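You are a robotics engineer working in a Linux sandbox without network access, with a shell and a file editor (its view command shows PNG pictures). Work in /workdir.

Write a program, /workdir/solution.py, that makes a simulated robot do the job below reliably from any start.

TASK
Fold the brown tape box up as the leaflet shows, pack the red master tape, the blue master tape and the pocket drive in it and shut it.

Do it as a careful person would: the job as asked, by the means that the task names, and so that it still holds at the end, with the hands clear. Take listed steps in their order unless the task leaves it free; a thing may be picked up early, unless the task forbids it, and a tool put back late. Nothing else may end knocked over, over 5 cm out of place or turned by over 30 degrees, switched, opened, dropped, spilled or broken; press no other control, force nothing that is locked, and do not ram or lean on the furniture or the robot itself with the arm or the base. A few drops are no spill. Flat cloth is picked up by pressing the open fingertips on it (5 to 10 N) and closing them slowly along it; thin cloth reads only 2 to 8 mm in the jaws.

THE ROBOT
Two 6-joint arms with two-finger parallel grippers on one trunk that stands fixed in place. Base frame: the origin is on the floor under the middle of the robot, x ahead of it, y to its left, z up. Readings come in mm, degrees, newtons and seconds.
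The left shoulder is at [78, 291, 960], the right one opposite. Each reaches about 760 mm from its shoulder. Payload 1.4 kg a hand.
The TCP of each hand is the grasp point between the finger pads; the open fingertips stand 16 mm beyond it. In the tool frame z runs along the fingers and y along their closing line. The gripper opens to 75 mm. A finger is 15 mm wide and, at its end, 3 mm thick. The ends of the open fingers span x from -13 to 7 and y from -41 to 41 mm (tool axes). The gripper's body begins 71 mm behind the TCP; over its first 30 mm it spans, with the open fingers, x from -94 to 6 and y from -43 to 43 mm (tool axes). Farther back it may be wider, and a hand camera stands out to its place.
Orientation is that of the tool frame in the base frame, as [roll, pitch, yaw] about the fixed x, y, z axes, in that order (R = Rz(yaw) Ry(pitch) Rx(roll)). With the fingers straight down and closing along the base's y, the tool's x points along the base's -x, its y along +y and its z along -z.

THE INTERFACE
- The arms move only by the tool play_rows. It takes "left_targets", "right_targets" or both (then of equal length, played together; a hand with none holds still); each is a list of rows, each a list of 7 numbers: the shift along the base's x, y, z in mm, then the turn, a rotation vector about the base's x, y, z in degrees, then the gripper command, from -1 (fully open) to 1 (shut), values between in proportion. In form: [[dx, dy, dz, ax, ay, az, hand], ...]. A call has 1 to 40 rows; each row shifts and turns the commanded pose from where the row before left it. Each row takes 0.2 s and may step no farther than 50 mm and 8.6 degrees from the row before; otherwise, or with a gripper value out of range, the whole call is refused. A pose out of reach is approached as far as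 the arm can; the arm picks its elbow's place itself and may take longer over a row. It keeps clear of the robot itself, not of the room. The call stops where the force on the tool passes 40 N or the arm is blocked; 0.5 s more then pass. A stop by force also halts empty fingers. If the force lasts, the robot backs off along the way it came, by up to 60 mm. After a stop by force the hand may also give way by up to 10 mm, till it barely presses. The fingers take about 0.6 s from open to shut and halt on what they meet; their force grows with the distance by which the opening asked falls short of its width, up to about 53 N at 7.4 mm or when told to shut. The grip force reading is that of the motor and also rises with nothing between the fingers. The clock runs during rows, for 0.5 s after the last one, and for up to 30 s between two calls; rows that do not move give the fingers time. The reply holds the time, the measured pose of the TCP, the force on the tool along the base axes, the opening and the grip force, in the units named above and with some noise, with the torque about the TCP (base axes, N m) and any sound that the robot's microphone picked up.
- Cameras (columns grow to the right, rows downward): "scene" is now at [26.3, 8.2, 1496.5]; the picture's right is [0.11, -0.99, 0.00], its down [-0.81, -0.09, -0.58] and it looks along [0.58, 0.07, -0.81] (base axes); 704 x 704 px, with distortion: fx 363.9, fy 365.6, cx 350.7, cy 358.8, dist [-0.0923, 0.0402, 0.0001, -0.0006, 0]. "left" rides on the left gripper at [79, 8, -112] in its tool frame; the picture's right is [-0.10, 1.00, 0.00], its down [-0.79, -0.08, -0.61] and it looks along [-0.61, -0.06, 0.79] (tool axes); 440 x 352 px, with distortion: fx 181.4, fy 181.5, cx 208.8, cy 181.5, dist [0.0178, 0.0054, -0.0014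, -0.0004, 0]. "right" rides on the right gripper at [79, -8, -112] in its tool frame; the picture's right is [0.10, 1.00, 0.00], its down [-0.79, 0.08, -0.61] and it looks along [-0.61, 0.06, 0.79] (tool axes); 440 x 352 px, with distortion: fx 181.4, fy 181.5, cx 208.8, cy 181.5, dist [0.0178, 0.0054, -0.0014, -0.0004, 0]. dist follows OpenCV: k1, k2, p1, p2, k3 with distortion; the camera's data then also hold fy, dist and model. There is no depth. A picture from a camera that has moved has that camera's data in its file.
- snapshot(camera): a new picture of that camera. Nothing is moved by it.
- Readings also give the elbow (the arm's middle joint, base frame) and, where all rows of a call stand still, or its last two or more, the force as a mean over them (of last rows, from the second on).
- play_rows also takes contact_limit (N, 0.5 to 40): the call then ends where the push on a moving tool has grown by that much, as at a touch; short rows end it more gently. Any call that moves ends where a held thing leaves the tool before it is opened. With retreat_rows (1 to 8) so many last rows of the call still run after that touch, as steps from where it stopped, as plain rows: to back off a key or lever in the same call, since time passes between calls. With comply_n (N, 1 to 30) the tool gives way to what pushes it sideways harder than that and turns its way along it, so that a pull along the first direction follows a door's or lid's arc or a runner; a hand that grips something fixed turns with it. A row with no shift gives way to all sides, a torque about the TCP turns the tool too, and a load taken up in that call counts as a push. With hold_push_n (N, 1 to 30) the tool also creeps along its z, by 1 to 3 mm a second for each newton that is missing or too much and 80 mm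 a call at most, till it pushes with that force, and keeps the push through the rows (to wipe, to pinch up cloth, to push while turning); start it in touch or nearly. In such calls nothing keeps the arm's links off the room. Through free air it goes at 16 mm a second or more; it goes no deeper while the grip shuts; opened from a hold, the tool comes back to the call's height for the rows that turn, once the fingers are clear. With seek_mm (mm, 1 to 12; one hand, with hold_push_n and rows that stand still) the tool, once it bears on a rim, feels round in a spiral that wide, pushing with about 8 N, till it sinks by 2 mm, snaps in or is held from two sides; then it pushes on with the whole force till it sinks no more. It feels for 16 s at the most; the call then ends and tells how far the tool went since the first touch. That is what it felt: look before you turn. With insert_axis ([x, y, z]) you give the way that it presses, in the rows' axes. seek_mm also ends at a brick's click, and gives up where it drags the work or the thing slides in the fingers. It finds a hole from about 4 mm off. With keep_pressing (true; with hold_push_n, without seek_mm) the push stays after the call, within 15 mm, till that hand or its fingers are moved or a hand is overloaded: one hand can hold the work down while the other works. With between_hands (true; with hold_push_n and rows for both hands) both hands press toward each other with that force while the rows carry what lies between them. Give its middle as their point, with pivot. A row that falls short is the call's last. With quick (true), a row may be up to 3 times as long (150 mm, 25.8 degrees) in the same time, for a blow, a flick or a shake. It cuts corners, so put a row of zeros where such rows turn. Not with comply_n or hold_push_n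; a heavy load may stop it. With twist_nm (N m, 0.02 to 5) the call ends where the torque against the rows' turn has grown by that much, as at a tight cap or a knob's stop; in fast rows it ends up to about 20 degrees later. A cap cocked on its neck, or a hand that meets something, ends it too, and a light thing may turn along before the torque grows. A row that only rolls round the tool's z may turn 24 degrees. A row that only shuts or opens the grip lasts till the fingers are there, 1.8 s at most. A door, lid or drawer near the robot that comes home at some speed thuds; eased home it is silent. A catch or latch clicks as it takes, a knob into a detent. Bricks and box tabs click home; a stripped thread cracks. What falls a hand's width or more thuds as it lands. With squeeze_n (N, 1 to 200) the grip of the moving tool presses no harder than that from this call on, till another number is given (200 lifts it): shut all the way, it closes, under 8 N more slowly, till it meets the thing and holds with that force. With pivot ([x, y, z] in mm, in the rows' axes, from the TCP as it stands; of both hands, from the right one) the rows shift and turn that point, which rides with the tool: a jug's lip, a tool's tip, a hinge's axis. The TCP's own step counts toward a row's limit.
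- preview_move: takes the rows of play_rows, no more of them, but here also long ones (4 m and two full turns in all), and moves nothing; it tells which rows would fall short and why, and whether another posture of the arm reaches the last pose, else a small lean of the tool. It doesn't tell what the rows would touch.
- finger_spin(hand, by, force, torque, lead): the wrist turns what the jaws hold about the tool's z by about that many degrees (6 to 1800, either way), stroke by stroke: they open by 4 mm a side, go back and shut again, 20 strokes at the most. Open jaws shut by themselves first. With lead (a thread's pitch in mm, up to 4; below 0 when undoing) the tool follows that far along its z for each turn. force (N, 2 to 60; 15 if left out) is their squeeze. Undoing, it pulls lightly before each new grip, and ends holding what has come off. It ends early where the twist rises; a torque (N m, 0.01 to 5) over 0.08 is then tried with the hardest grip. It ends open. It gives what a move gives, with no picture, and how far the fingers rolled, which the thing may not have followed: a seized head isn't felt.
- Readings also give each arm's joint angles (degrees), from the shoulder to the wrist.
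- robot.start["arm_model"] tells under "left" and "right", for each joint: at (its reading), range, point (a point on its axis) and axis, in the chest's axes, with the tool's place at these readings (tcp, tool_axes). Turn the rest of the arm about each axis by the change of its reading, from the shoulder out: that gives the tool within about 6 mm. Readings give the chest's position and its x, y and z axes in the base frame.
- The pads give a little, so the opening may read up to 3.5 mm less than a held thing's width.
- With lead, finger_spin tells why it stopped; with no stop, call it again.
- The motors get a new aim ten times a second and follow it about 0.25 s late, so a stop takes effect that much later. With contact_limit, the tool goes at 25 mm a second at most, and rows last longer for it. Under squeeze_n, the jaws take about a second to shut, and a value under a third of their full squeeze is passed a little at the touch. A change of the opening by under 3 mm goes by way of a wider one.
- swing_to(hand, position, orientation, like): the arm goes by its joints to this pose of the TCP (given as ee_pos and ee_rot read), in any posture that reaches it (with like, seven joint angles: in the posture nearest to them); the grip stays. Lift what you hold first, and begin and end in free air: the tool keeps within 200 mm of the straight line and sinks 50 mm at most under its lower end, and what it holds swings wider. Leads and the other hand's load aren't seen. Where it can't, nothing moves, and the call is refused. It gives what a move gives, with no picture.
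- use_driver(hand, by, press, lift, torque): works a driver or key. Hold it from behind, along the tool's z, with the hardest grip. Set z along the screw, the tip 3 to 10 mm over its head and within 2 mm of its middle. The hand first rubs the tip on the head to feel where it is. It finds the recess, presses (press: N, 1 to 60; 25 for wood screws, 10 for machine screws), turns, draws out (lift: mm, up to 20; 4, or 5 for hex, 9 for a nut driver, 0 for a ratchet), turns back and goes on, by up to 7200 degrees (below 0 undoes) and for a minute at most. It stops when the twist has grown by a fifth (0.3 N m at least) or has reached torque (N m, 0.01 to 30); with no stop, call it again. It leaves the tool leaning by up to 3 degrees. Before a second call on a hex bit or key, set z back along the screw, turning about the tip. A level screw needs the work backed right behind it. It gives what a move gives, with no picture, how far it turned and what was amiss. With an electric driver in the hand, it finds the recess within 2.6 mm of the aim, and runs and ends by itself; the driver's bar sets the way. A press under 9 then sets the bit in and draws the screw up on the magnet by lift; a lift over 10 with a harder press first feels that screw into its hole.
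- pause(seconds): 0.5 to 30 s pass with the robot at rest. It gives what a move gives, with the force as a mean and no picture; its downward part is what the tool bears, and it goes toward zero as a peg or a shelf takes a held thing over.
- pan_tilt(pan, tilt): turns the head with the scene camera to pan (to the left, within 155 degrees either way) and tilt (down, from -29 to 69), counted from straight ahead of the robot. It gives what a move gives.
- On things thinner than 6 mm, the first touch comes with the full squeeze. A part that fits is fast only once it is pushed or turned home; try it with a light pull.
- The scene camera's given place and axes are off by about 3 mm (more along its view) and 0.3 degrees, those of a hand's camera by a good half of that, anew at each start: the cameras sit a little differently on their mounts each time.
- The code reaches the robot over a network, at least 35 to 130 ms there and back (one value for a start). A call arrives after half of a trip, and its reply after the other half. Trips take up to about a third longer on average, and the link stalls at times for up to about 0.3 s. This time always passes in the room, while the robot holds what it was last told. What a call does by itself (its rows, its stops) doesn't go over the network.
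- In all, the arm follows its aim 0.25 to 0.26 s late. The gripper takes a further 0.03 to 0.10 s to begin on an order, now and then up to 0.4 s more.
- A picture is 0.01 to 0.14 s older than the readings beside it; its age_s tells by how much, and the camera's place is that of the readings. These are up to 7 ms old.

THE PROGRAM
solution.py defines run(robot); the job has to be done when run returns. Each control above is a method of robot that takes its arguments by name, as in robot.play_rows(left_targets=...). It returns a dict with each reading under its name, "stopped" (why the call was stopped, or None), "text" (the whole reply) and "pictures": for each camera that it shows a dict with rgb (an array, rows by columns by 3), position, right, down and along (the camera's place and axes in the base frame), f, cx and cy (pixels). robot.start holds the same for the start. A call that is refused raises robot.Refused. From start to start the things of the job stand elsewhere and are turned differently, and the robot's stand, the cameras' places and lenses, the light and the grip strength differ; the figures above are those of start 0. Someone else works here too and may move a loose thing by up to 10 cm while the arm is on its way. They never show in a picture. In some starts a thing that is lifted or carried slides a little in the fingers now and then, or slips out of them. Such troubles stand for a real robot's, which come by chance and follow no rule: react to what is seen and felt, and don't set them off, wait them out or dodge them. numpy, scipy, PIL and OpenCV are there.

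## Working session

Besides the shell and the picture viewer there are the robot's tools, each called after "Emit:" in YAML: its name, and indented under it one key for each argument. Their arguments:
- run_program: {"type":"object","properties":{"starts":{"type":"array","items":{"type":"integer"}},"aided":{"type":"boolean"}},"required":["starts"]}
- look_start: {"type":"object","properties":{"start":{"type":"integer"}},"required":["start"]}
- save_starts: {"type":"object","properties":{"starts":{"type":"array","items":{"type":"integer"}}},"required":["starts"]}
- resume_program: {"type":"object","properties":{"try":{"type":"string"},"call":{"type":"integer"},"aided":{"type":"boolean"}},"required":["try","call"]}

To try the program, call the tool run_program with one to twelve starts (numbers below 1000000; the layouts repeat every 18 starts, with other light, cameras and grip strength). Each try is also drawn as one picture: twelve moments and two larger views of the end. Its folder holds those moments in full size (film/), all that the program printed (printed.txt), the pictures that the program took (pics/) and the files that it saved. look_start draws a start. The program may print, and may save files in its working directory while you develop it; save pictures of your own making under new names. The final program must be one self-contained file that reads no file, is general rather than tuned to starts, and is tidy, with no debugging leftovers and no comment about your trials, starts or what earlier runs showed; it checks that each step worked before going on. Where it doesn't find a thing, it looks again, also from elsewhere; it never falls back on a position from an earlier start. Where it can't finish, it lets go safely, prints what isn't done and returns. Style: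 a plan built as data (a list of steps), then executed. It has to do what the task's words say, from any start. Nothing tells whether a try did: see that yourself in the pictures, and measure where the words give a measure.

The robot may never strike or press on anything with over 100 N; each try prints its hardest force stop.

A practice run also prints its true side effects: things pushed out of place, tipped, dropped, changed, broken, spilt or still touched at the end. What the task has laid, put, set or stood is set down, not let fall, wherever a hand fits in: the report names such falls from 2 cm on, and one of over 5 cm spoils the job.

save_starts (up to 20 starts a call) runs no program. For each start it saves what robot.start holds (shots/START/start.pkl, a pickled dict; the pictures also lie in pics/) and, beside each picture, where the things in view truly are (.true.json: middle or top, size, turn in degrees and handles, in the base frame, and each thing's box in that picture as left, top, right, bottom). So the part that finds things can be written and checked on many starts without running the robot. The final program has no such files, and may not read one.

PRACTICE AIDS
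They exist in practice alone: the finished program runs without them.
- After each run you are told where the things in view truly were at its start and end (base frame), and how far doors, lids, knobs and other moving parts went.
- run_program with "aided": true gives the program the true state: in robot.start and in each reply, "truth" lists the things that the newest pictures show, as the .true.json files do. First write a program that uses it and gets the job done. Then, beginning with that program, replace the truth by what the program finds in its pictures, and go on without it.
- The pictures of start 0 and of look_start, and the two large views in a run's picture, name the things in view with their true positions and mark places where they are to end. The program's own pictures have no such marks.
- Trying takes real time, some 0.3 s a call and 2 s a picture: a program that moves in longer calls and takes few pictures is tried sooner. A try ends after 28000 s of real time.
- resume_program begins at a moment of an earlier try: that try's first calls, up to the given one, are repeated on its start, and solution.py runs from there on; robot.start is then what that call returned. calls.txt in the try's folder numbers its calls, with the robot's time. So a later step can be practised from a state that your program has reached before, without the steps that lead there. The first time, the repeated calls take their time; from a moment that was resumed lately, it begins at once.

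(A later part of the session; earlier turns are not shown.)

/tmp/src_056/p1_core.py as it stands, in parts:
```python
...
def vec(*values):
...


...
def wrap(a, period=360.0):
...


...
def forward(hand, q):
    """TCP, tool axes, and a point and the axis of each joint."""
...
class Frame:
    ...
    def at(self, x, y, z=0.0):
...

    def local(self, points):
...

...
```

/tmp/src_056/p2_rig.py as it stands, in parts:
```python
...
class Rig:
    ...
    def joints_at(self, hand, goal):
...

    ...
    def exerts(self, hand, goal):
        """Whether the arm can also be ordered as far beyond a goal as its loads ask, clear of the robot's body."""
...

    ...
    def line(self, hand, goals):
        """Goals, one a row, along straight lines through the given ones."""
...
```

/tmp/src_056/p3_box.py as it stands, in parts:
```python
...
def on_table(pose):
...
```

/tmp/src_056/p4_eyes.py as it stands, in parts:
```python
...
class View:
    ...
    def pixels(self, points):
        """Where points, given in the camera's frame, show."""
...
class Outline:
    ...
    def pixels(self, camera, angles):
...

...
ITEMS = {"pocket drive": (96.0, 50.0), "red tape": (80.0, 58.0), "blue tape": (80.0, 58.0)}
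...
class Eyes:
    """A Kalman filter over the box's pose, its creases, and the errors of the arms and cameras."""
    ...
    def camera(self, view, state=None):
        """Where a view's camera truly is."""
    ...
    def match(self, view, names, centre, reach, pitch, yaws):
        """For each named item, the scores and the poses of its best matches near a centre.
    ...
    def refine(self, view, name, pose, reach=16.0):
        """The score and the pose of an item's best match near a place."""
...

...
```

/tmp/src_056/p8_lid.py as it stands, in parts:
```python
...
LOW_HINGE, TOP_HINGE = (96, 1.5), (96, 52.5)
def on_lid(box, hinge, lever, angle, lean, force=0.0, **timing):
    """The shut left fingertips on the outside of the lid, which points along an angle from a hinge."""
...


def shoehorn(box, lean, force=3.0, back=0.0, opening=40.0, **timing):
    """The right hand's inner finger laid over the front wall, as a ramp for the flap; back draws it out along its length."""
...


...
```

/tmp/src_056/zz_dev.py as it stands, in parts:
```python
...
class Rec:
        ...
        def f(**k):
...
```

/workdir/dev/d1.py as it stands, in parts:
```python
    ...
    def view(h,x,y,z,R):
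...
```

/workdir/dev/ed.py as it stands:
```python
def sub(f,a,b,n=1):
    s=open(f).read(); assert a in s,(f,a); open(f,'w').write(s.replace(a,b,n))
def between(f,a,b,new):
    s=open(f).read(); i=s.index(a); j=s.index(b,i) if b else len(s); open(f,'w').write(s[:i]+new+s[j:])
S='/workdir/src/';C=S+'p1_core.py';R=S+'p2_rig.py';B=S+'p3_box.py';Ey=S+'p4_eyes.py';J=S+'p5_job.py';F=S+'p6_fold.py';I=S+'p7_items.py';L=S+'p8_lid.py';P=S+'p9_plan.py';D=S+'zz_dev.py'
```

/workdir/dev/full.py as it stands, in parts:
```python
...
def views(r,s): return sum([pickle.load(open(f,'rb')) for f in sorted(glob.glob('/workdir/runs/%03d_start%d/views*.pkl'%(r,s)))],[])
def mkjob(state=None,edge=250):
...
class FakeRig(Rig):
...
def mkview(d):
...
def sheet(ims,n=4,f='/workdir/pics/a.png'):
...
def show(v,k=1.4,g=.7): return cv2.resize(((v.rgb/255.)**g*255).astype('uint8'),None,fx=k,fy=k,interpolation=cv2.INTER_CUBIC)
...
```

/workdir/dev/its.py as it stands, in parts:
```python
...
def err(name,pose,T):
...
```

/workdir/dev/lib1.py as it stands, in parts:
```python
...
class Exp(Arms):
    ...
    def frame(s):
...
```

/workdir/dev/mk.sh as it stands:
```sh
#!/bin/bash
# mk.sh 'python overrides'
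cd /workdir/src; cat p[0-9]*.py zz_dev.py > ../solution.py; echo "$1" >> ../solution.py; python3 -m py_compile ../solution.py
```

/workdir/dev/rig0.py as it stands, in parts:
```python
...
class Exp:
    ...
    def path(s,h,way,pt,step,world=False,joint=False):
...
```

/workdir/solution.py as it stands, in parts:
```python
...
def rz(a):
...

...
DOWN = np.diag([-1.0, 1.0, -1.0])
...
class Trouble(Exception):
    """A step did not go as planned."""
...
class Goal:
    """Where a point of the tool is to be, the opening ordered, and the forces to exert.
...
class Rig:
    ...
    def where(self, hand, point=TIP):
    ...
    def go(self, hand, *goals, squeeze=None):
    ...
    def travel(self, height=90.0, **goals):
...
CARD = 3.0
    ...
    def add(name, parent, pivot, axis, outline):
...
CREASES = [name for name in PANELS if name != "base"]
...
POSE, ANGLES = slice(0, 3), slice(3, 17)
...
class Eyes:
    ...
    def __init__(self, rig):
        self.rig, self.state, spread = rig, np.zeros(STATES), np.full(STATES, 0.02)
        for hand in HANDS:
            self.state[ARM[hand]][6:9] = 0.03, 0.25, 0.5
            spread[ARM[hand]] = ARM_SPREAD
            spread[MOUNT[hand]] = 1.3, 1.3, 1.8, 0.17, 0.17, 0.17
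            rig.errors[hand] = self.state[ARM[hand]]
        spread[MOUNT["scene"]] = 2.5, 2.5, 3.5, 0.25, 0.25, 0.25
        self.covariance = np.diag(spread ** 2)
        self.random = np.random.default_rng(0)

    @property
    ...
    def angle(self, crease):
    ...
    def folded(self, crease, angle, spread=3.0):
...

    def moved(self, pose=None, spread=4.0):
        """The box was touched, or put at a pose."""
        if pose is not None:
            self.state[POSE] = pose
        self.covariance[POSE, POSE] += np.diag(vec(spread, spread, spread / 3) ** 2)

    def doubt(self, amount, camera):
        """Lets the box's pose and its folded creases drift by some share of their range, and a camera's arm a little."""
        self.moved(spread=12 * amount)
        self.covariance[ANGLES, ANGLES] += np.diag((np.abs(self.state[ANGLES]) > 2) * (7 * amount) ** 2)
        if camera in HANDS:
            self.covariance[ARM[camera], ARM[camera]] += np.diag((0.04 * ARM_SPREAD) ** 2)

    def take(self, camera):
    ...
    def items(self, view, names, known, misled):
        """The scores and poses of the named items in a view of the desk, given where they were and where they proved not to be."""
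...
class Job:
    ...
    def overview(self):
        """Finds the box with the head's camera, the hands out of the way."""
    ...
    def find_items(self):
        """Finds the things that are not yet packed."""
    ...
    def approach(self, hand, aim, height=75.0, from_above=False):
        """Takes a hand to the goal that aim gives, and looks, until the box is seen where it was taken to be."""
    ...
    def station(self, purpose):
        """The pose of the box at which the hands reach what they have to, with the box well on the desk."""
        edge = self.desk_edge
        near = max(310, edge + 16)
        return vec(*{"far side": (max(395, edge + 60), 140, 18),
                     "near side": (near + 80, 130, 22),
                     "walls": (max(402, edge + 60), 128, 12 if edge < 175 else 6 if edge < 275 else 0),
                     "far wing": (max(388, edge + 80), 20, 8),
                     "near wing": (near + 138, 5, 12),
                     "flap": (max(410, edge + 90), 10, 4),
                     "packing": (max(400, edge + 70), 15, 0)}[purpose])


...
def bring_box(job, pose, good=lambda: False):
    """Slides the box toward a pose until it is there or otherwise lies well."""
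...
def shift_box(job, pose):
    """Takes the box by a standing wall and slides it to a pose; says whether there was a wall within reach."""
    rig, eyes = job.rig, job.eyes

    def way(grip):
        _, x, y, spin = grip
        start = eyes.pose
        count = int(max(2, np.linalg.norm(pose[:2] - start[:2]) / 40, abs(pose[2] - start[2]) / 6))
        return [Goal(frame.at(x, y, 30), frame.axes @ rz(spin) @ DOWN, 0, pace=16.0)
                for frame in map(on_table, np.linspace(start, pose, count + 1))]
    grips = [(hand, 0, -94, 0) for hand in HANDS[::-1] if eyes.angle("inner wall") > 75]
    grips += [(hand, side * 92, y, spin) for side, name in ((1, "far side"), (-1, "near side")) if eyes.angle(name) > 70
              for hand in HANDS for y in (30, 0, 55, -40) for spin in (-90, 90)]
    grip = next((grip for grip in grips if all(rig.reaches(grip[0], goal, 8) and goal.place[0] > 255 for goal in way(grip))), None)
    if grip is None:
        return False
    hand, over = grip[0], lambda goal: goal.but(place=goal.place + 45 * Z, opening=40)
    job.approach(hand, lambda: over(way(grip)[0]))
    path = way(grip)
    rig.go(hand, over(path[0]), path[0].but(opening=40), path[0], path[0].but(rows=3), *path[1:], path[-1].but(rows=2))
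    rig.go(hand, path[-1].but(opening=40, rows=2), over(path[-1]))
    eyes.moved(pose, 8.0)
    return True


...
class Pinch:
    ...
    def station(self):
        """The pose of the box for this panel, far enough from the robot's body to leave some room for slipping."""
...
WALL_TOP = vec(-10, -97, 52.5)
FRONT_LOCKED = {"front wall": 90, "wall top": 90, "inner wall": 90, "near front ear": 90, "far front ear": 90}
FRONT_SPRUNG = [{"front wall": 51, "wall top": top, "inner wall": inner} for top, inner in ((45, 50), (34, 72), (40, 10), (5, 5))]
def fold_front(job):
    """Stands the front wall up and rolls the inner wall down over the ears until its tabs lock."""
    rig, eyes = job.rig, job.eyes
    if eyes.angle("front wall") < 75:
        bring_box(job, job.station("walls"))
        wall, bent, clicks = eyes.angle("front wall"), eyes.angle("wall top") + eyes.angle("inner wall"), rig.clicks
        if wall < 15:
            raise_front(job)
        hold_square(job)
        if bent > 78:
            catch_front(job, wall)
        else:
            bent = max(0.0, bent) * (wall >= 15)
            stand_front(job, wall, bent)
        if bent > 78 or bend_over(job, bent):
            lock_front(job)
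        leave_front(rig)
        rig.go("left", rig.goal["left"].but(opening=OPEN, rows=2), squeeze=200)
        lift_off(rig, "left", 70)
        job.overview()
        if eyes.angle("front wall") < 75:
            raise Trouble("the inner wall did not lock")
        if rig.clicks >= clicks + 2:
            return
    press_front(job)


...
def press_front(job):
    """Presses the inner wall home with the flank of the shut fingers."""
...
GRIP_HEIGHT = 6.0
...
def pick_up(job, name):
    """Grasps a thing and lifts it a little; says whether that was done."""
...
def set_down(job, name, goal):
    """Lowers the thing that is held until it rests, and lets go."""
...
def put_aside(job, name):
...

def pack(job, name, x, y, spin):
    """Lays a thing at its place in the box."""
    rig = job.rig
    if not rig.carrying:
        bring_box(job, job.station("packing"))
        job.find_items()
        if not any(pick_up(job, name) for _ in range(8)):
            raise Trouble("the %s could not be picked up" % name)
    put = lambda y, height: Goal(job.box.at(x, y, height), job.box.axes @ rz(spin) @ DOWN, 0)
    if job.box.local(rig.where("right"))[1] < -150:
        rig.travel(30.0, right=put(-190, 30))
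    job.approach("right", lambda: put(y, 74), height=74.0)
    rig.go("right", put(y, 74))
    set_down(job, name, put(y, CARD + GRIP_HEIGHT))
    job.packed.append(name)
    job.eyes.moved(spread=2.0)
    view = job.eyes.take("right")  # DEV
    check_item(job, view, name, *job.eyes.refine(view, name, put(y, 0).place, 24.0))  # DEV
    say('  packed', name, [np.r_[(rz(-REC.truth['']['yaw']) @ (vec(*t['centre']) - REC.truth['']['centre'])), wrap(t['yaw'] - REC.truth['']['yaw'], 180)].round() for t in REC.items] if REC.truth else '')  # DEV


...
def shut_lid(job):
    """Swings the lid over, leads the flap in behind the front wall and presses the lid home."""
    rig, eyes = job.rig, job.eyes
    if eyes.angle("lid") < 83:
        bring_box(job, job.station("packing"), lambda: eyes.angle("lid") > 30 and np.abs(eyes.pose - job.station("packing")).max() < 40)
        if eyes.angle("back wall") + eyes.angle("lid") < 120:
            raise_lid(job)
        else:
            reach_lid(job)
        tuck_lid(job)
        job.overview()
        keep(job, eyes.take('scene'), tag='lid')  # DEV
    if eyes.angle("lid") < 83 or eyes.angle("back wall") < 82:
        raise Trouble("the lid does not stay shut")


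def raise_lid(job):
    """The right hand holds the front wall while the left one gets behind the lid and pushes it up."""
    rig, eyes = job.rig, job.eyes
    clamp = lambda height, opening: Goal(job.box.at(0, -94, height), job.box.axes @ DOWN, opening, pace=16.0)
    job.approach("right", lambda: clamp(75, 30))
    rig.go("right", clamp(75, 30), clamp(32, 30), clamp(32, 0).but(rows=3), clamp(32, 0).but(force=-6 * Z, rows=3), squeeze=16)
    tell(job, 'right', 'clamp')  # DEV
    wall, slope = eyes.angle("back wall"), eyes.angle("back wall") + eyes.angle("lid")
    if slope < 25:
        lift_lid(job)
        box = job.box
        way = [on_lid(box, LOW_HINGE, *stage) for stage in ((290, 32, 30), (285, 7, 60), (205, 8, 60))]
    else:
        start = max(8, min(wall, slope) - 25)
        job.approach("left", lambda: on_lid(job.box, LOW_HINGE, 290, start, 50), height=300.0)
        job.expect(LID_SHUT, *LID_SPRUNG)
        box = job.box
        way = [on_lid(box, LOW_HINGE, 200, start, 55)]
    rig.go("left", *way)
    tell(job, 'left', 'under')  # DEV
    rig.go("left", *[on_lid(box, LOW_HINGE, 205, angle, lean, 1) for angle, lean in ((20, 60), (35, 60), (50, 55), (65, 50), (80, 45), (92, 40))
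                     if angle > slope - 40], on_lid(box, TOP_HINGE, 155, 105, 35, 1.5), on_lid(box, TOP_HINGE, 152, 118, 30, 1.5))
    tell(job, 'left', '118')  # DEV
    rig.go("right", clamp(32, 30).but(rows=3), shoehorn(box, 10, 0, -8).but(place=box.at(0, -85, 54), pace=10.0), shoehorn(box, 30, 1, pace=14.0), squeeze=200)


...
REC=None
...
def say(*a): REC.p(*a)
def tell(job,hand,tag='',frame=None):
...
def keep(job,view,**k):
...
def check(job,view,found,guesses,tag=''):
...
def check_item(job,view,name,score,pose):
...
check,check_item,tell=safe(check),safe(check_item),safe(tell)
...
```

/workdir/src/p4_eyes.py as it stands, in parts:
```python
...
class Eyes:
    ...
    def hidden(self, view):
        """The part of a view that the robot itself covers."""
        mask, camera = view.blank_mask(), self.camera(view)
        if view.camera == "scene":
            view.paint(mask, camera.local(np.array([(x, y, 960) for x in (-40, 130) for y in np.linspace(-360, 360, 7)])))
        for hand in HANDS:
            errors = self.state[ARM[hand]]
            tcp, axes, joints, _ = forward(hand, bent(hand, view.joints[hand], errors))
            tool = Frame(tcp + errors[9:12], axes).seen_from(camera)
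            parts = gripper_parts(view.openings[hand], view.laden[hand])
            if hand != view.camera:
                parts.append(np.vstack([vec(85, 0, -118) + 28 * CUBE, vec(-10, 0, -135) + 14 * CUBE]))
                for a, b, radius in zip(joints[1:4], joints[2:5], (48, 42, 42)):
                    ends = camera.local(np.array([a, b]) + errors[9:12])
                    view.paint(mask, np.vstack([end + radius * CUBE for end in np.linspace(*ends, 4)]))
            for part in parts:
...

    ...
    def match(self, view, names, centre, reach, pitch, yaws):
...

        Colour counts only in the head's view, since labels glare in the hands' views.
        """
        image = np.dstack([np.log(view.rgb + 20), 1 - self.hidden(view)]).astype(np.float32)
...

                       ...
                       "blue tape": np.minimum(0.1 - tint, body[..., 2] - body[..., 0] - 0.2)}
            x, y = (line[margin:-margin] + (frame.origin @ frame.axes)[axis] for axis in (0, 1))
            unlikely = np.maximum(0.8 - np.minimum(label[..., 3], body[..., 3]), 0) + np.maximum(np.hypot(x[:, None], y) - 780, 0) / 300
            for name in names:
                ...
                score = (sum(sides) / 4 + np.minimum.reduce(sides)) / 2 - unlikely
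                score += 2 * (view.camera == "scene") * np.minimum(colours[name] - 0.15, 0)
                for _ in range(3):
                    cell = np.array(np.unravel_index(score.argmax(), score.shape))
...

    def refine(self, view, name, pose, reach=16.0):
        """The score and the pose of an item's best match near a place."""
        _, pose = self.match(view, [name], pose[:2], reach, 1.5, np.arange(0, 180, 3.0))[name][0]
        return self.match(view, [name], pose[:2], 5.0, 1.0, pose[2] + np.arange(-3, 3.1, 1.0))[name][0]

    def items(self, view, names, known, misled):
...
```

View /workdir/pics/a.png

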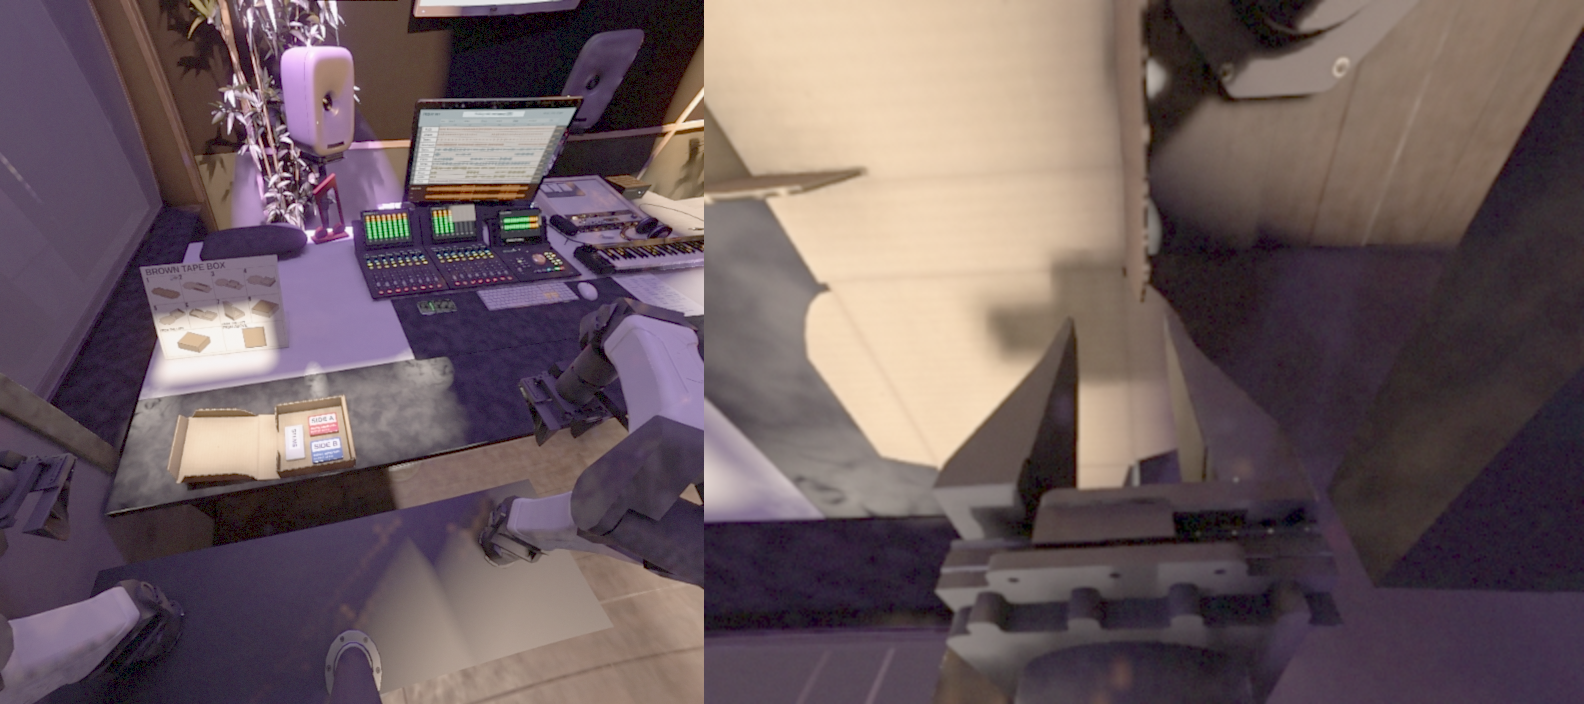

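```bash
cd /workdir; cat dev/its.py; cat dev/dry_more.py 2>/dev/null; python3 - <<'E'
import sys;sys.path.insert(0,'dev')
from full import *
j=mkjob();j.rig.errors['left'][:]=vec(0.04,0.14,0.42,2.73,0.65,1.93,0.03,0.23,0.31,22.4,.6,2.7)*0+j.rig.errors['left']
for bx,by,yaw in ((400,-50,0),(400,-70,0),(420,-70,0),(400,-60,8),(420,-60,8),(420,-50,14)):
    box=on_table((bx,by,yaw));print(bx,by,yaw)
    for nm,g in [('w1',on_lid(box,LOW_HINGE,285,32,25)),('w2',on_lid(box,LOW_HINGE,264,7,46)),('w3',on_lid(box,LOW_HINGE,205,8,60)),('up20',on_lid(box,LOW_HINGE,205,20,60)),('160',on_lid(box,TOP_HINGE,152,160,25)),('180',on_lid(box,TOP_HINGE,152,180,25,14))]:
        q=j.rig.joints_at('left',g);t,R,at,_=forward('left',q);print('  ',nm,q.round(),'j4',at[3].round(),j.rig.exerts('left',g))
    g=shoehorn(box,55);print('   horn',j.rig.joints_at('right',g).round(),j.rig.joints_at('right',shoehorn(box,10)).round())
E
```

```text
import sys;sys.path.insert(0,'/workdir/dev')
from full import *
import json
from multiprocessing import Pool
def err(name,pose,T):
    T=[t for t in T if ('drive' in t['name'])==('drive' in name)]
    if not T: return None
    t=min(T,key=lambda t:np.hypot(*(pose[:2]-t['centre'][:2])));return np.r_[pose[:2]-t['centre'][:2],wrap(pose[2]-t['yaw'],180)]
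def line(tag,E,v,T,names=list(ITEMS)):
    F=E.items(v,names,{},{n:[] for n in ITEMS});o=[]
    for n,(s,p) in F.items():
        e=err(n,p,T)
        if e is not None and (s<.42 or np.abs(e).max()>13): o.append('%s %.2f %s %s'%(n,s,p.round(),e.round()))
    return (tag,o)
def job(a):
    if a[0]=='shot':
        st=pickle.load(open('/workdir/shots/%d/start.pkl'%a[1],'rb'));j=Job(types.SimpleNamespace(start=st));v=View('scene',st['pictures']['scene'],j.rig)
        T=[t for t in json.load(open('/workdir/shots/%d/pics/000_scene.true.json'%a[1]))['things'] if 'tape' in t['name'] and 'box' not in t['name'] or 'drive' in t['name']]
        return [line(a,j.eyes,v,T)]
    V=[d for d in views(*a) if d.get('item') and d['cam']=='scene'];ns=sorted({d['n'] for d in V});out=[]
    for n in ns[:1]+ns[1::max(1,len(ns)//3)][:3]:
        D=[d for d in V if d['n']==n];E=Eyes(FakeRig());E.state[:]=D[0]['state'];out.append(line((a,n),E,mkview(D[0]),D[0]['items'],[d['item'] for d in D]))
    return out
if __name__=='__main__':
    A=[(int(r),int(s)) for r,s in (re.findall(r'\d+',f.split('/')[-2]) for f in sorted(glob.glob('/workdir/runs/%s_*/views00.pkl'%sys.argv[1])))]
    cv2.setNumThreads(1);n=0
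    for out in Pool(2).imap(job,A):
        for tag,o in out:
            n+=1
            if o: print(tag,o)
    print(n,'views')
400 -50 0
   w1 [-10.  27.  88.  68.  65. -11.] j4 [ 440.  368. 1145.] True
   w2 [-20.  50.  90.  59.  48. -28.] j4 [460. 449. 981.] True
   w3 [-16.  56.  91.  58.  34. -30.] j4 [467. 417. 938.] True
   up20 [-15.  49.  93.  62.  33. -28.] j4 [465. 406. 982.] True
   160 [40. 49. 62. 51. 71. 43.] j4 [ 418.   -5. 1103.] True
   180 [41. 54. 65. 42. 71. 44.] j4 [ 418.  -15. 1051.] True
   horn [  1.  45. 104.  28.  35.   2.] [16. 36. 96. 43. 80. 16.]
400 -70 0
   w1 [-7. 26. 90. 66. 65. -8.] j4 [ 439.  347. 1145.] True
   w2 [-18.  48.  93.  55.  47. -25.] j4 [457. 427. 982.] True
   w3 [-13.  54.  94.  53.  33. -25.] j4 [463. 394. 940.] True
   up20 [-12.  47.  96.  56.  32. -23.] j4 [460. 383. 984.] True
   160 [42. 53. 55. 53. 72. 45.] j4 [ 417.  -23. 1103.] True
   180 [43. 58. 58. 45. 72. 46.] j4 [ 418.  -34. 1051.] True
   horn [ -2.  46. 102.  34.  35.  -4.] [13. 35. 97. 43. 80. 13.]
420 -70 0
   w1 [-7. 30. 83. 68. 65. -7.] j4 [ 458.  347. 1145.] True
   w2 [-17.  52.  86.  58.  47. -24.] j4 [477. 427. 983.] True
   w3 [-13.  57.  88.  55.  32. -24.] j4 [482. 394. 941.] True
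   up20 [-11.  50.  89.  59.  32. -22.] j4 [479. 383. 984.] True
   160 [41. 58. 44. 58. 71. 43.] j4 [ 437.  -24. 1104.] True
   180 [42. 63. 48. 50. 72. 44.] j4 [ 438.  -35. 1052.] True
   horn [-2. 49. 95. 37. 35. -3.] [13. 39. 91. 46. 80. 13.]
400 -60 8
   w1 [-10.  13. 107.  59.  65.  -3.] j4 [ 378.  358. 1144.] True
   w2 [-23.  38. 113.  43.  46. -21.] j4 [385. 438. 981.] True
   w3 [-17.  44. 115.  36.  31. -18.] j4 [392. 405. 941.] True
   up20 [-16.  36. 116.  40.  31. -15.] j4 [390. 394. 985.] True
   160 [41. 48. 63. 47. 74. 52.] j4 [ 411.   -8. 1102.] True
   180 [42. 54. 66. 39. 74. 53.] j4 [ 413.  -19. 1050.] True
   horn [  1.  53.  87.  49.  36. -13.] [15. 40. 89. 48. 80.  7.]
420 -60 8
   w1 [-10.  17. 102.  60.  65.  -2.] j4 [ 397.  358. 1145.] True
   w2 [-22.  41. 108.  44.  46. -19.] j4 [404. 437. 982.] True
   w3 [-16.  46. 110.  37.  31. -17.] j4 [410. 404. 942.] True
   up20 [-15.  39. 111.  41.  31. -14.] j4 [408. 393. 985.] True
   160 [40. 53. 55. 51. 73. 51.] j4 [ 430.   -8. 1103.] True
   180 [41. 58. 57. 43. 74. 51.] j4 [ 433.  -19. 1051.] True
   horn [  1.  57.  80.  53.  36. -13.] [14. 44. 82. 51. 80.  6.]
420 -50 14
   w1 [-12.   8. 113.  56.  65.   2.] j4 [ 352.  363. 1144.] True
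   w2 [-26.  34. 122.  36.  45. -17.] j4 [351. 441. 982.] True
   w3 [-20.  40. 124.  25.  31. -12.] j4 [357. 407. 942.] True
   up20 [-18.  31. 125.  30.  30.  -8.] j4 [356. 396. 985.] True
   160 [39. 49. 62. 47. 75. 56.] j4 [ 425.    5. 1102.] True
   180 [40. 54. 64. 39. 75. 56.] j4 [ 429.   -5. 1050.] True
   horn [  3.  64.  66.  64.  36. -19.] [16. 48. 75. 55. 80.  2.]
```

```bash
cd /workdir; python3 - <<'E'
import sys;sys.path.insert(0,'dev')
from ed import *
sub(Ey,'''        """The score and the pose of an item's best match near a place."""
        _, pose = self.match(view, [name], pose[:2], reach, 1.5, np.arange(0, 180, 3.0))[name][0]
        return self.match(view, [name], pose[:2], 5.0, 1.0, pose[2] + np.arange(-3, 3.1, 1.0))[name][0]
''','''        """The score and the pose of an item's best match near a pose; one that is turned much the same way is preferred."""
        matches = self.match(view, [name], pose[:2], reach, 1.5, np.arange(0, 180, 3.0))[name]
        _, best = max(matches, key=lambda match: match[0] + 0.1 * (abs(wrap(match[1][2] - pose[2], 180)) < 15))
        return self.match(view, [name], best[:2], 5.0, 1.0, best[2] + np.arange(-3, 3.1, 1.0))[name][0]
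''')
E
cat > dev/close.py <<'E'
import sys;sys.path.insert(0,'/workdir/dev')
from its import *
def job2(a):
    V=[d for d in views(*a) if d.get('item')];last={};out=[]
    for d in V:
        n=d['item']
        if d['cam']=='right' and n in last and not d['laden']['right']:
            E=Eyes(FakeRig());E.state[:]=d['state'];e0=err(n,d['pose'],d['items']);ep=err(n,last[n],d['items'])
            if e0 is not None and np.hypot(*ep[:2])<40:
                s,p=E.refine(mkview(d),n,last[n],32.);e=err(n,p,d['items']);out.append((a,d['n'],n,round(d['score'],2),e0.round(),round(s,2),e.round(),ep.round()))
        if d['cam']=='scene' or d['score']>.33: last[n]=d['pose']
    return out
if __name__=='__main__':
    A=[(int(r),int(s)) for r,s in (re.findall(r'\d+',f.split('/')[-2]) for f in sorted(glob.glob('/workdir/runs/%s_*/views00.pkl'%sys.argv[1])))]
    cv2.setNumThreads(1);n=0
    for out in Pool(2).imap(job2,A):
        for o in out:
            n+=1
            if np.abs(o[4]).max()>11 or np.abs(o[6]).max()>11 or o[5]<.42: print(*o)
    print(n,'views')
E
time python3 dev/close.py '05[2-6]'
```

```text
(52, 20) 756 pocket drive 0.29 [ 27. -25. -79.] 0.42 [ 25. -24.   6.] [ 4. -2. -2.]
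(52, 68) 616 red tape 0.46 [ -7. -10.  81.] 0.57 [ 5. -5.  2.] [ 8. -2.  1.]
(52, 68) 626 red tape 0.38 [  8.   3. -14.] 0.61 [ 8. -6. -2.] [18. -3.  0.]
(52, 68) 636 red tape 0.37 [ 4.  6. 23.] 0.58 [12. -7.  6.] [18. -4.  2.]
(52, 68) 646 red tape 0.39 [ 12.   1. -14.] 0.59 [ 14. -10.   6.] [20. -4. -1.]
(52, 68) 656 red tape 0.37 [ 8.  1. 12.] 0.66 [ 9. -6.  2.] [14. -3.  2.]
(52, 68) 666 red tape 0.4 [  7.   2. -23.] 0.68 [ 9. -8.  2.] [16. -4.  1.]
(52, 68) 676 red tape 0.38 [  4.   0. -19.] 0.6 [ 13. -10.  -9.] [24. -8.  6.]
(52, 68) 679 red tape 0.48 [ 17. -13.   7.] 0.56 [ 13. -12.  -7.] [  4.   0. -19.]
(52, 68) 695 blue tape 0.72 [ 13. -11.   0.] 0.72 [ 13. -11.   0.] [15. -6.  1.]
(52, 71) 29 pocket drive 0.38 [ 4.  7. -6.] 0.38 [ 4.  7. -6.] [6. 4. 1.]
(53, 20) 42 pocket drive 0.47 [-15. -16.  89.] 0.49 [-4. -0.  5.] [-6.  4. 10.]
(53, 63) 52 pocket drive 0.35 [ 7. -2.  0.] 0.35 [ 7. -2.  0.] [-3.  0.  1.]
(53, 71) 42 pocket drive 0.36 [ -4. -18.  56.] 0.36 [ 4.  8. -8.] [6. 4. 0.]
(53, 71) 45 pocket drive 0.46 [ 4.  3. -3.] 0.36 [ -3. -17.  53.] [ -4. -18.  56.]
(53, 71) 48 pocket drive 0.38 [ -7. -18.  55.] 0.31 [ 2.  6. -2.] [ 4.  3. -3.]
(53, 71) 51 pocket drive 0.45 [3. 2. 3.] 0.35 [ -3. -16.  51.] [ -7. -18.  55.]
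(53, 71) 54 pocket drive 0.39 [ 3.  7. -7.] 0.39 [ 3.  7. -7.] [3. 2. 3.]
(54, 20) 42 pocket drive 0.5 [ -7. -14.  66.] 0.48 [-5. -2.  5.] [-8.  4.  7.]
(55, 18) 52 blue tape 0.22 [-12. -10.  86.] 0.17 [-4. -4.  2.] [-2. -1. -2.]
(56, 73) 29 blue tape 0.51 [  4.  12. -84.] 0.53 [ 9. -2.  1.] [ 3. -1.  0.]
(56, 73) 62 pocket drive 0.49 [ -7. -32.  85.] 0.49 [ 8. -3.  1.] [ 1. -4.  5.]
(56, 73) 66 pocket drive 0.48 [ 3. -4. -6.] 0.39 [ -6. -32. -84.] [ -7. -32.  85.]
(56, 80) 55 pocket drive 0.37 [ 20.  14. -28.] 0.39 [30. 10.  2.] [-3.  0.  1.]
(56, 80) 59 pocket drive 0.46 [-6. -8. -1.] 0.41 [  1.  -8. -13.] [ 20.  14. -28.]
(56, 80) 63 pocket drive 0.4 [ -3.   9. -10.] 0.4 [ -3.   9. -10.] [-6. -8. -1.]
(56, 82) 19 pocket drive 0.5 [-13.  24. -87.] 0.42 [-2. -4. -6.] [-0. -2.  2.]
(56, 82) 25 pocket drive 0.47 [-15.  18. -85.] 0.46 [ -2. -12.   2.] [-8. -5.  0.]
(56, 82) 28 pocket drive 0.48 [ -5. -10. -26.] 0.41 [-10.  25. -89.] [-15.  18. -85.]
(56, 82) 31 pocket drive 0.47 [-15.  14. -86.] 0.46 [ -5. -12. -13.] [ -5. -10. -26.]
(56, 82) 37 pocket drive 0.46 [ -2. -13.   1.] 0.46 [ -2. -13.   1.] [-5. -7.  4.]
(56, 82) 47 pocket drive 0.42 [-14.  18. -85.] 0.42 [ -8. -28. -32.] [  2.  -8. -18.]
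(56, 82) 53 pocket drive 0.48 [-15.  19. -85.] 0.43 [-5. -9.  6.] [-3. -7.  0.]
(56, 82) 56 pocket drive 0.5 [ -5. -10.  -2.] 0.41 [-10.  21.  85.] [-15.  19. -85.]
(56, 82) 59 pocket drive 0.46 [-16.  15. -88.] 0.43 [ -2. -13.   0.] [ -5. -10.  -2.]
(56, 82) 62 pocket drive 0.5 [-13. -21. -26.] 0.5 [-13. -21. -26.] [-16.  15. -88.]
(56, 82) 65 pocket drive 0.47 [ -3. -12.   1.] 0.42 [ -9. -21. -19.] [-13. -21. -26.]
134 views
real	0m16.014s
user	0m27.909s
sys	0m1.372s
```

```bash
cd /workdir; python3 - <<'E'
import sys;sys.path.insert(0,'dev')
from full import *
ims=[]
for r,s,n in ((56,82,19),(56,82,31),(56,82,47),(56,80,55),(56,73,62),(53,71,42),(52,20,756),(55,18,52)):
    d=[d for d in views(r,s) if d.get('item') and d['n']==n][0];E=Eyes(FakeRig());E.state[:]=d['state'];v=mkview(d)
    t=min([t for t in d['items'] if ('drive' in t['name'])==('drive' in d['item'])],key=lambda t:np.hypot(*(d['pose'][:2]-t['centre'][:2])))
    im=show(v,1.0,.8);cam=E.camera(v)
    f=on_table((*t['centre'][:2],t['yaw']));L,W=ITEMS[d['item']]
    p=v.pixels(cam.local(np.array([f.at(a*L/2,b*W/2,16) for a,b in((1,1),(1,-1),(-1,-1),(-1,1))])))
    for u in p: cv2.circle(im,tuple(u.round().astype(int)),1,(0,255,0),-1)
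    ims.append(im[::-1,::-1].copy())
sheet(ims,4)
E
```

```text
(no output)
```

View /workdir/pics/a.png

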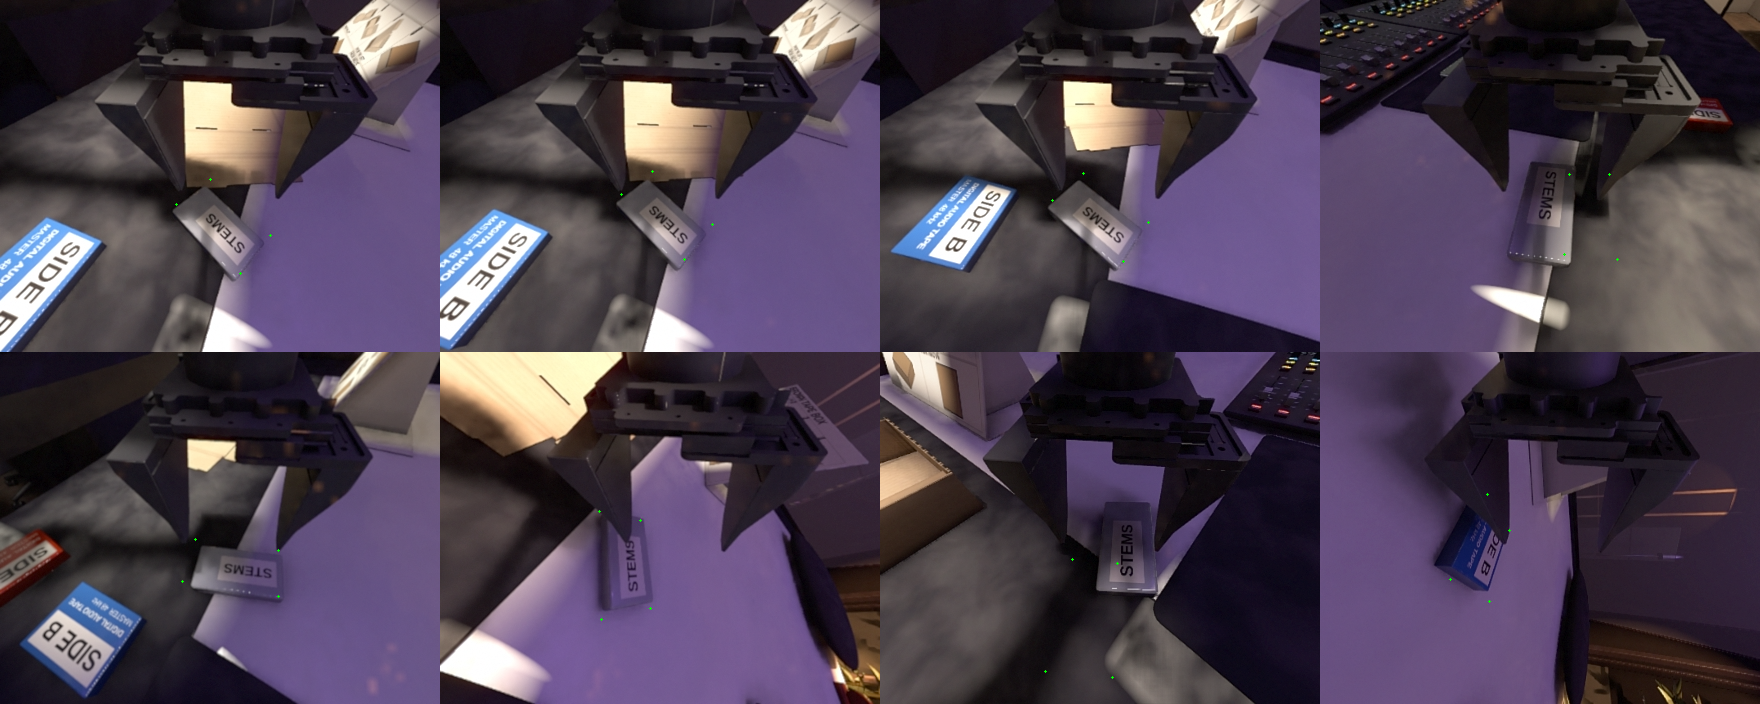

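```bash
cd /workdir; python3 - <<'E'
import sys;sys.path.insert(0,'dev')
from ed import *
sub(Ey,'''            x, y = (line[margin:-margin] + (frame.origin @ frame.axes)[axis] for axis in (0, 1))
''','''            strokes = np.abs(np.roll(top[..., 1], 1, 0) - np.roll(top[..., 1], -1, 0)) * (top[..., 3] > 0.95)
            strokes = strokes / (strokes + 0.1 * pitch)
            word, beside, beyond = (cv2.blur(strokes, (size(across), size(along))) for across, along in ((12, 50), (6, 50), (12, 8)))
            word = at(word, 0, 0) - (at(beside, 0, 12) + at(beside, 0, -12) + at(beyond, 38, 0) + at(beyond, -38, 0)) / 4
            x, y = (line[margin:-margin] + (frame.origin @ frame.axes)[axis] for axis in (0, 1))
''')
sub(Ey,'''                score += 2 * (view.camera == "scene") * np.minimum(colours[name] - 0.15, 0)
''','''                if view.camera == "scene":
                    score += 2 * np.minimum(colours[name] - 0.15, 0)
                elif name == "pocket drive":
                    score += 0.7 * np.maximum(word - 0.1, 0)
''')
sub(Ey,'''        Colour counts only in the head's view, since labels glare in the hands' views.
''','''        Colour counts only in the head's view, since labels glare in the hands' views; there the word on the drive helps.
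''')
E
time python3 dev/close.py '05[2-6]'
```

```text
(52, 20) 756 pocket drive 0.29 [ 27. -25. -79.] 0.42 [ 25. -24.   6.] [ 4. -2. -2.]
(52, 68) 616 red tape 0.46 [ -7. -10.  81.] 0.57 [ 5. -5.  2.] [ 8. -2.  1.]
(52, 68) 626 red tape 0.38 [  8.   3. -14.] 0.61 [ 8. -6. -2.] [18. -3.  0.]
(52, 68) 636 red tape 0.37 [ 4.  6. 23.] 0.58 [12. -7.  6.] [18. -4.  2.]
(52, 68) 646 red tape 0.39 [ 12.   1. -14.] 0.59 [ 14. -10.   6.] [20. -4. -1.]
(52, 68) 656 red tape 0.37 [ 8.  1. 12.] 0.66 [ 9. -6.  2.] [14. -3.  2.]
(52, 68) 666 red tape 0.4 [  7.   2. -23.] 0.68 [ 9. -8.  2.] [16. -4.  1.]
(52, 68) 676 red tape 0.38 [  4.   0. -19.] 0.6 [ 13. -10.  -9.] [24. -8.  6.]
(52, 68) 679 red tape 0.48 [ 17. -13.   7.] 0.56 [ 13. -12.  -7.] [  4.   0. -19.]
(52, 68) 695 blue tape 0.72 [ 13. -11.   0.] 0.72 [ 13. -11.   0.] [15. -6.  1.]
(53, 20) 42 pocket drive 0.47 [-15. -16.  89.] 0.68 [-3. -1. -4.] [-6.  4. 10.]
(53, 71) 42 pocket drive 0.36 [ -4. -18.  56.] 0.49 [8. 0. 0.] [6. 4. 0.]
(53, 71) 48 pocket drive 0.38 [ -7. -18.  55.] 0.49 [7. 0. 0.] [ 4.  3. -3.]
(54, 20) 42 pocket drive 0.5 [ -7. -14.  66.] 0.65 [-5. -3.  0.] [-8.  4.  7.]
(55, 18) 52 blue tape 0.22 [-12. -10.  86.] 0.17 [-4. -4.  2.] [-2. -1. -2.]
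(56, 73) 29 blue tape 0.51 [  4.  12. -84.] 0.53 [ 9. -2.  1.] [ 3. -1.  0.]
(56, 73) 62 pocket drive 0.49 [ -7. -32.  85.] 0.57 [ 7. -3.  2.] [ 1. -4.  5.]
(56, 80) 55 pocket drive 0.37 [ 20.  14. -28.] 0.39 [30. 10.  2.] [-3.  0.  1.]
(56, 82) 19 pocket drive 0.5 [-13.  24. -87.] 0.59 [ -2. -10.   1.] [-0. -2.  2.]
(56, 82) 25 pocket drive 0.47 [-15.  18. -85.] 0.61 [ -1. -12.   1.] [-8. -5.  0.]
(56, 82) 28 pocket drive 0.48 [ -5. -10. -26.] 0.54 [ -5.  -7. -15.] [-15.  18. -85.]
(56, 82) 31 pocket drive 0.47 [-15.  14. -86.] 0.56 [ -5. -11. -12.] [ -5. -10. -26.]
(56, 82) 37 pocket drive 0.46 [ -2. -13.   1.] 0.6 [ -2. -13.   1.] [-5. -7.  4.]
(56, 82) 47 pocket drive 0.42 [-14.  18. -85.] 0.44 [ -3. -10. -12.] [  2.  -8. -18.]
(56, 82) 53 pocket drive 0.48 [-15.  19. -85.] 0.55 [ -5. -10.   6.] [-3. -7.  0.]
(56, 82) 59 pocket drive 0.46 [-16.  15. -88.] 0.57 [ -1. -12.  -1.] [ -5. -10.  -2.]
(56, 82) 62 pocket drive 0.5 [-13. -21. -26.] 0.63 [-4. -8.  2.] [-16.  15. -88.]
(56, 82) 65 pocket drive 0.47 [ -3. -12.   1.] 0.51 [ -5. -10. -10.] [-13. -21. -26.]
134 views
real	0m16.996s
user	0m30.040s
sys	0m1.230s
```

```bash
cd /workdir; python3 - <<'E'
import sys;sys.path.insert(0,'dev')
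from ed import *
sub(J,'''                     "packing": (max(400, edge + 70), 15, 0)}[purpose])''','''                     "packing": (max(400, edge + 70), 15, 0),
                     "lid": (max(398, edge + 68), -62, 0)}[purpose])''')
sub(J,'''        """The pose of the box at which the hands reach what they have to, with the box well on the desk."""''',
'''        """The pose of the box at which the hands reach what they have to, with the box well on the desk.

        To get behind the lid the left arm swings wide, so the box then lies to the right, away from the room's side wall.
        """''')
sub(L,'''        bring_box(job, job.station("packing"), lambda: eyes.angle("lid") > 30 and np.abs(eyes.pose - job.station("packing")).max() < 40)''',
'''        station = job.station("lid")
        bring_box(job, station, lambda: eyes.angle("lid") > 30 and np.all(np.abs(eyes.pose - station) < (35, 35, 12)))''')
sub(L,'((290, 32, 30), (285, 7, 60), (205, 8, 60))','((287, 32, 25), (266, 7, 46), (205, 8, 60))')
sub(L,'on_lid(job.box, LOW_HINGE, 290, start, 50), height=300.0)','on_lid(job.box, LOW_HINGE, 275, start, 42), height=300.0)')
# pinned creases
sub(Ey,'''        self.random = np.random.default_rng(0)
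''','''        self.pinned, self.random = set(), np.random.default_rng(0)
''')
sub(Ey,'''    def moved(self, pose=None, spread=4.0):''','''    def pin(self, crease, angle):
        """The crease is locked at an angle for good."""
        self.folded(crease, angle, 0.3)
        self.pinned.add(crease)

    def moved(self, pose=None, spread=4.0):''')
sub(Ey,'''        self.covariance[ANGLES, ANGLES] += np.diag((np.abs(self.state[ANGLES]) > 2) * (7 * amount) ** 2)
''','''        loose = [abs(self.angle(crease)) > 2 and crease not in self.pinned for crease in CREASES]
        self.covariance[ANGLES, ANGLES] += np.diag(vec(*loose) * (7 * amount) ** 2)
''')
sub(F,'''        if rig.clicks >= clicks + 2:
            return
    press_front(job)
''','''    if rig.clicks < clicks + 2:
        press_front(job)
    for crease in ("wall top", "inner wall"):
        eyes.pin(crease, FRONT_LOCKED[crease])
''')
sub(F,'''    rig, eyes = job.rig, job.eyes
    if eyes.angle("front wall") < 75:
        bring_box(job, job.station("walls"))
        wall, bent, clicks = eyes.angle("front wall"), eyes.angle("wall top") + eyes.angle("inner wall"), rig.clicks
''','''    rig, eyes, clicks = job.rig, job.eyes, job.rig.clicks
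    if eyes.angle("front wall") < 75:
        bring_box(job, job.station("walls"))
        wall, bent = eyes.angle("front wall"), eyes.angle("wall top") + eyes.angle("inner wall")
''')
sub(F,'"wall top": 90, "inner wall": 90, "near front ear"','"wall top": 82, "inner wall": 98, "near front ear"')
between(I,'def pack(job','', '''def lies_at(job, name, pose):
    """Whether a thing shows at a pose, to the right hand's camera or else to the head's."""
    view = job.eyes.take("right")
    score, found = job.eyes.refine(view, name, pose, 24.0)
    check_item(job, view, name, score, found)  # DEV
    return score > 0.33 or job.eyes.refine(job.overview(), name, pose, 24.0)[0] > 0.25


def pack(job, name, x, y, spin):
    """Lays a thing at its place in the box; one that is still in the hand from a failed attempt is grasped anew."""
    rig = job.rig
    if rig.carrying:
        put_aside(job, name)
    bring_box(job, job.station("packing"))
    job.find_items()
    if not any(pick_up(job, name) for _ in range(8)):
        raise Trouble("the %s could not be picked up" % name)
    put = lambda y, height: Goal(job.box.at(x, y, height), job.box.axes @ rz(spin) @ DOWN, 0)
    if job.box.local(rig.where("right"))[1] < -150:
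        rig.travel(30.0, right=put(-190, 30))
    job.approach("right", lambda: put(y, 74), height=74.0)
    rig.go("right", put(y, 74))
    set_down(job, name, put(y, CARD + GRIP_HEIGHT))
    job.eyes.moved(spread=2.0)
    job.items[name] = vec(*put(y, 0).place[:2], job.eyes.pose[2] + spin)
    if not lies_at(job, name, job.items[name]):
        raise Trouble("the %s is not to be seen in the box" % name)
    job.packed.append(name)
    say('  packed', name, [np.r_[(rz(-REC.truth['']['yaw']) @ (vec(*t['centre']) - REC.truth['']['centre'])), wrap(t['yaw'] - REC.truth['']['yaw'], 180)].round() for t in REC.items] if REC.truth else '')  # DEV
''')
E
cat > dev/tidy.py <<'E'
import glob,re,subprocess,ast
src=''.join(open(f).read() for f in sorted(glob.glob('/workdir/src/p[0-9]*.py')))
out=''.join(l for l in src.splitlines(True) if not l.rstrip().endswith('# DEV'))
ast.parse(out);open('/workdir/solution.py','w').write(out)
for w in ('say(','tell(','check(','check_item','keep(','REC','JOB','DEV','AIMS','GO_ON'): assert w not in out,w
print(len(out.splitlines()),'lines; longest',max(map(len,out.splitlines())))
E
python3 dev/tidy.py; python3 -m pyflakes solution.py; dev/mk.sh 'OVERRIDE=0;GO_ON=False;ATTEMPTS=3'; time python3 dev/dry.py 0 2 6 9 13 17
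```

```text
1863 lines; longest 163
0  107 drag put drag drag drag put dragbox fS:53 nS:45 fW:53 nW:43 fl:53 put put put {'lock_front:r': [3, 0]}
2  100 put drag put dragbox fS:53 nS:47 fW:53 nW:43 fl:53 put put put {'lock_front:r': [4, 0]}
6  105 put drag drag drag put dragbox fS:53 nS:29 fW:53 nW:31 fl:53 put put put {'lock_front:r': [5, 0], 'set_down:r': [4, 0]}
9  100 drag put put dragbox fS:53 nS:45 fW:53 nW:43 fl:53 put put put {'lock_front:r': [6, 0]}
13  986 drag dragbox dragbox fS:53 nS:45 fW:53 nW:43 fl:53 put put put {'lock_front:r': [3, 0]}
17  101 drag drag put dragbox fS:53 nS:29 fW:53 nW:31 fl:53 put put put {'lock_front:r': [5, 0], 'set_down:r': [4, 0]}
python3.13: No module named pyflakes

real	1m12.491s
user	1m12.552s
sys	0m0.075s
```

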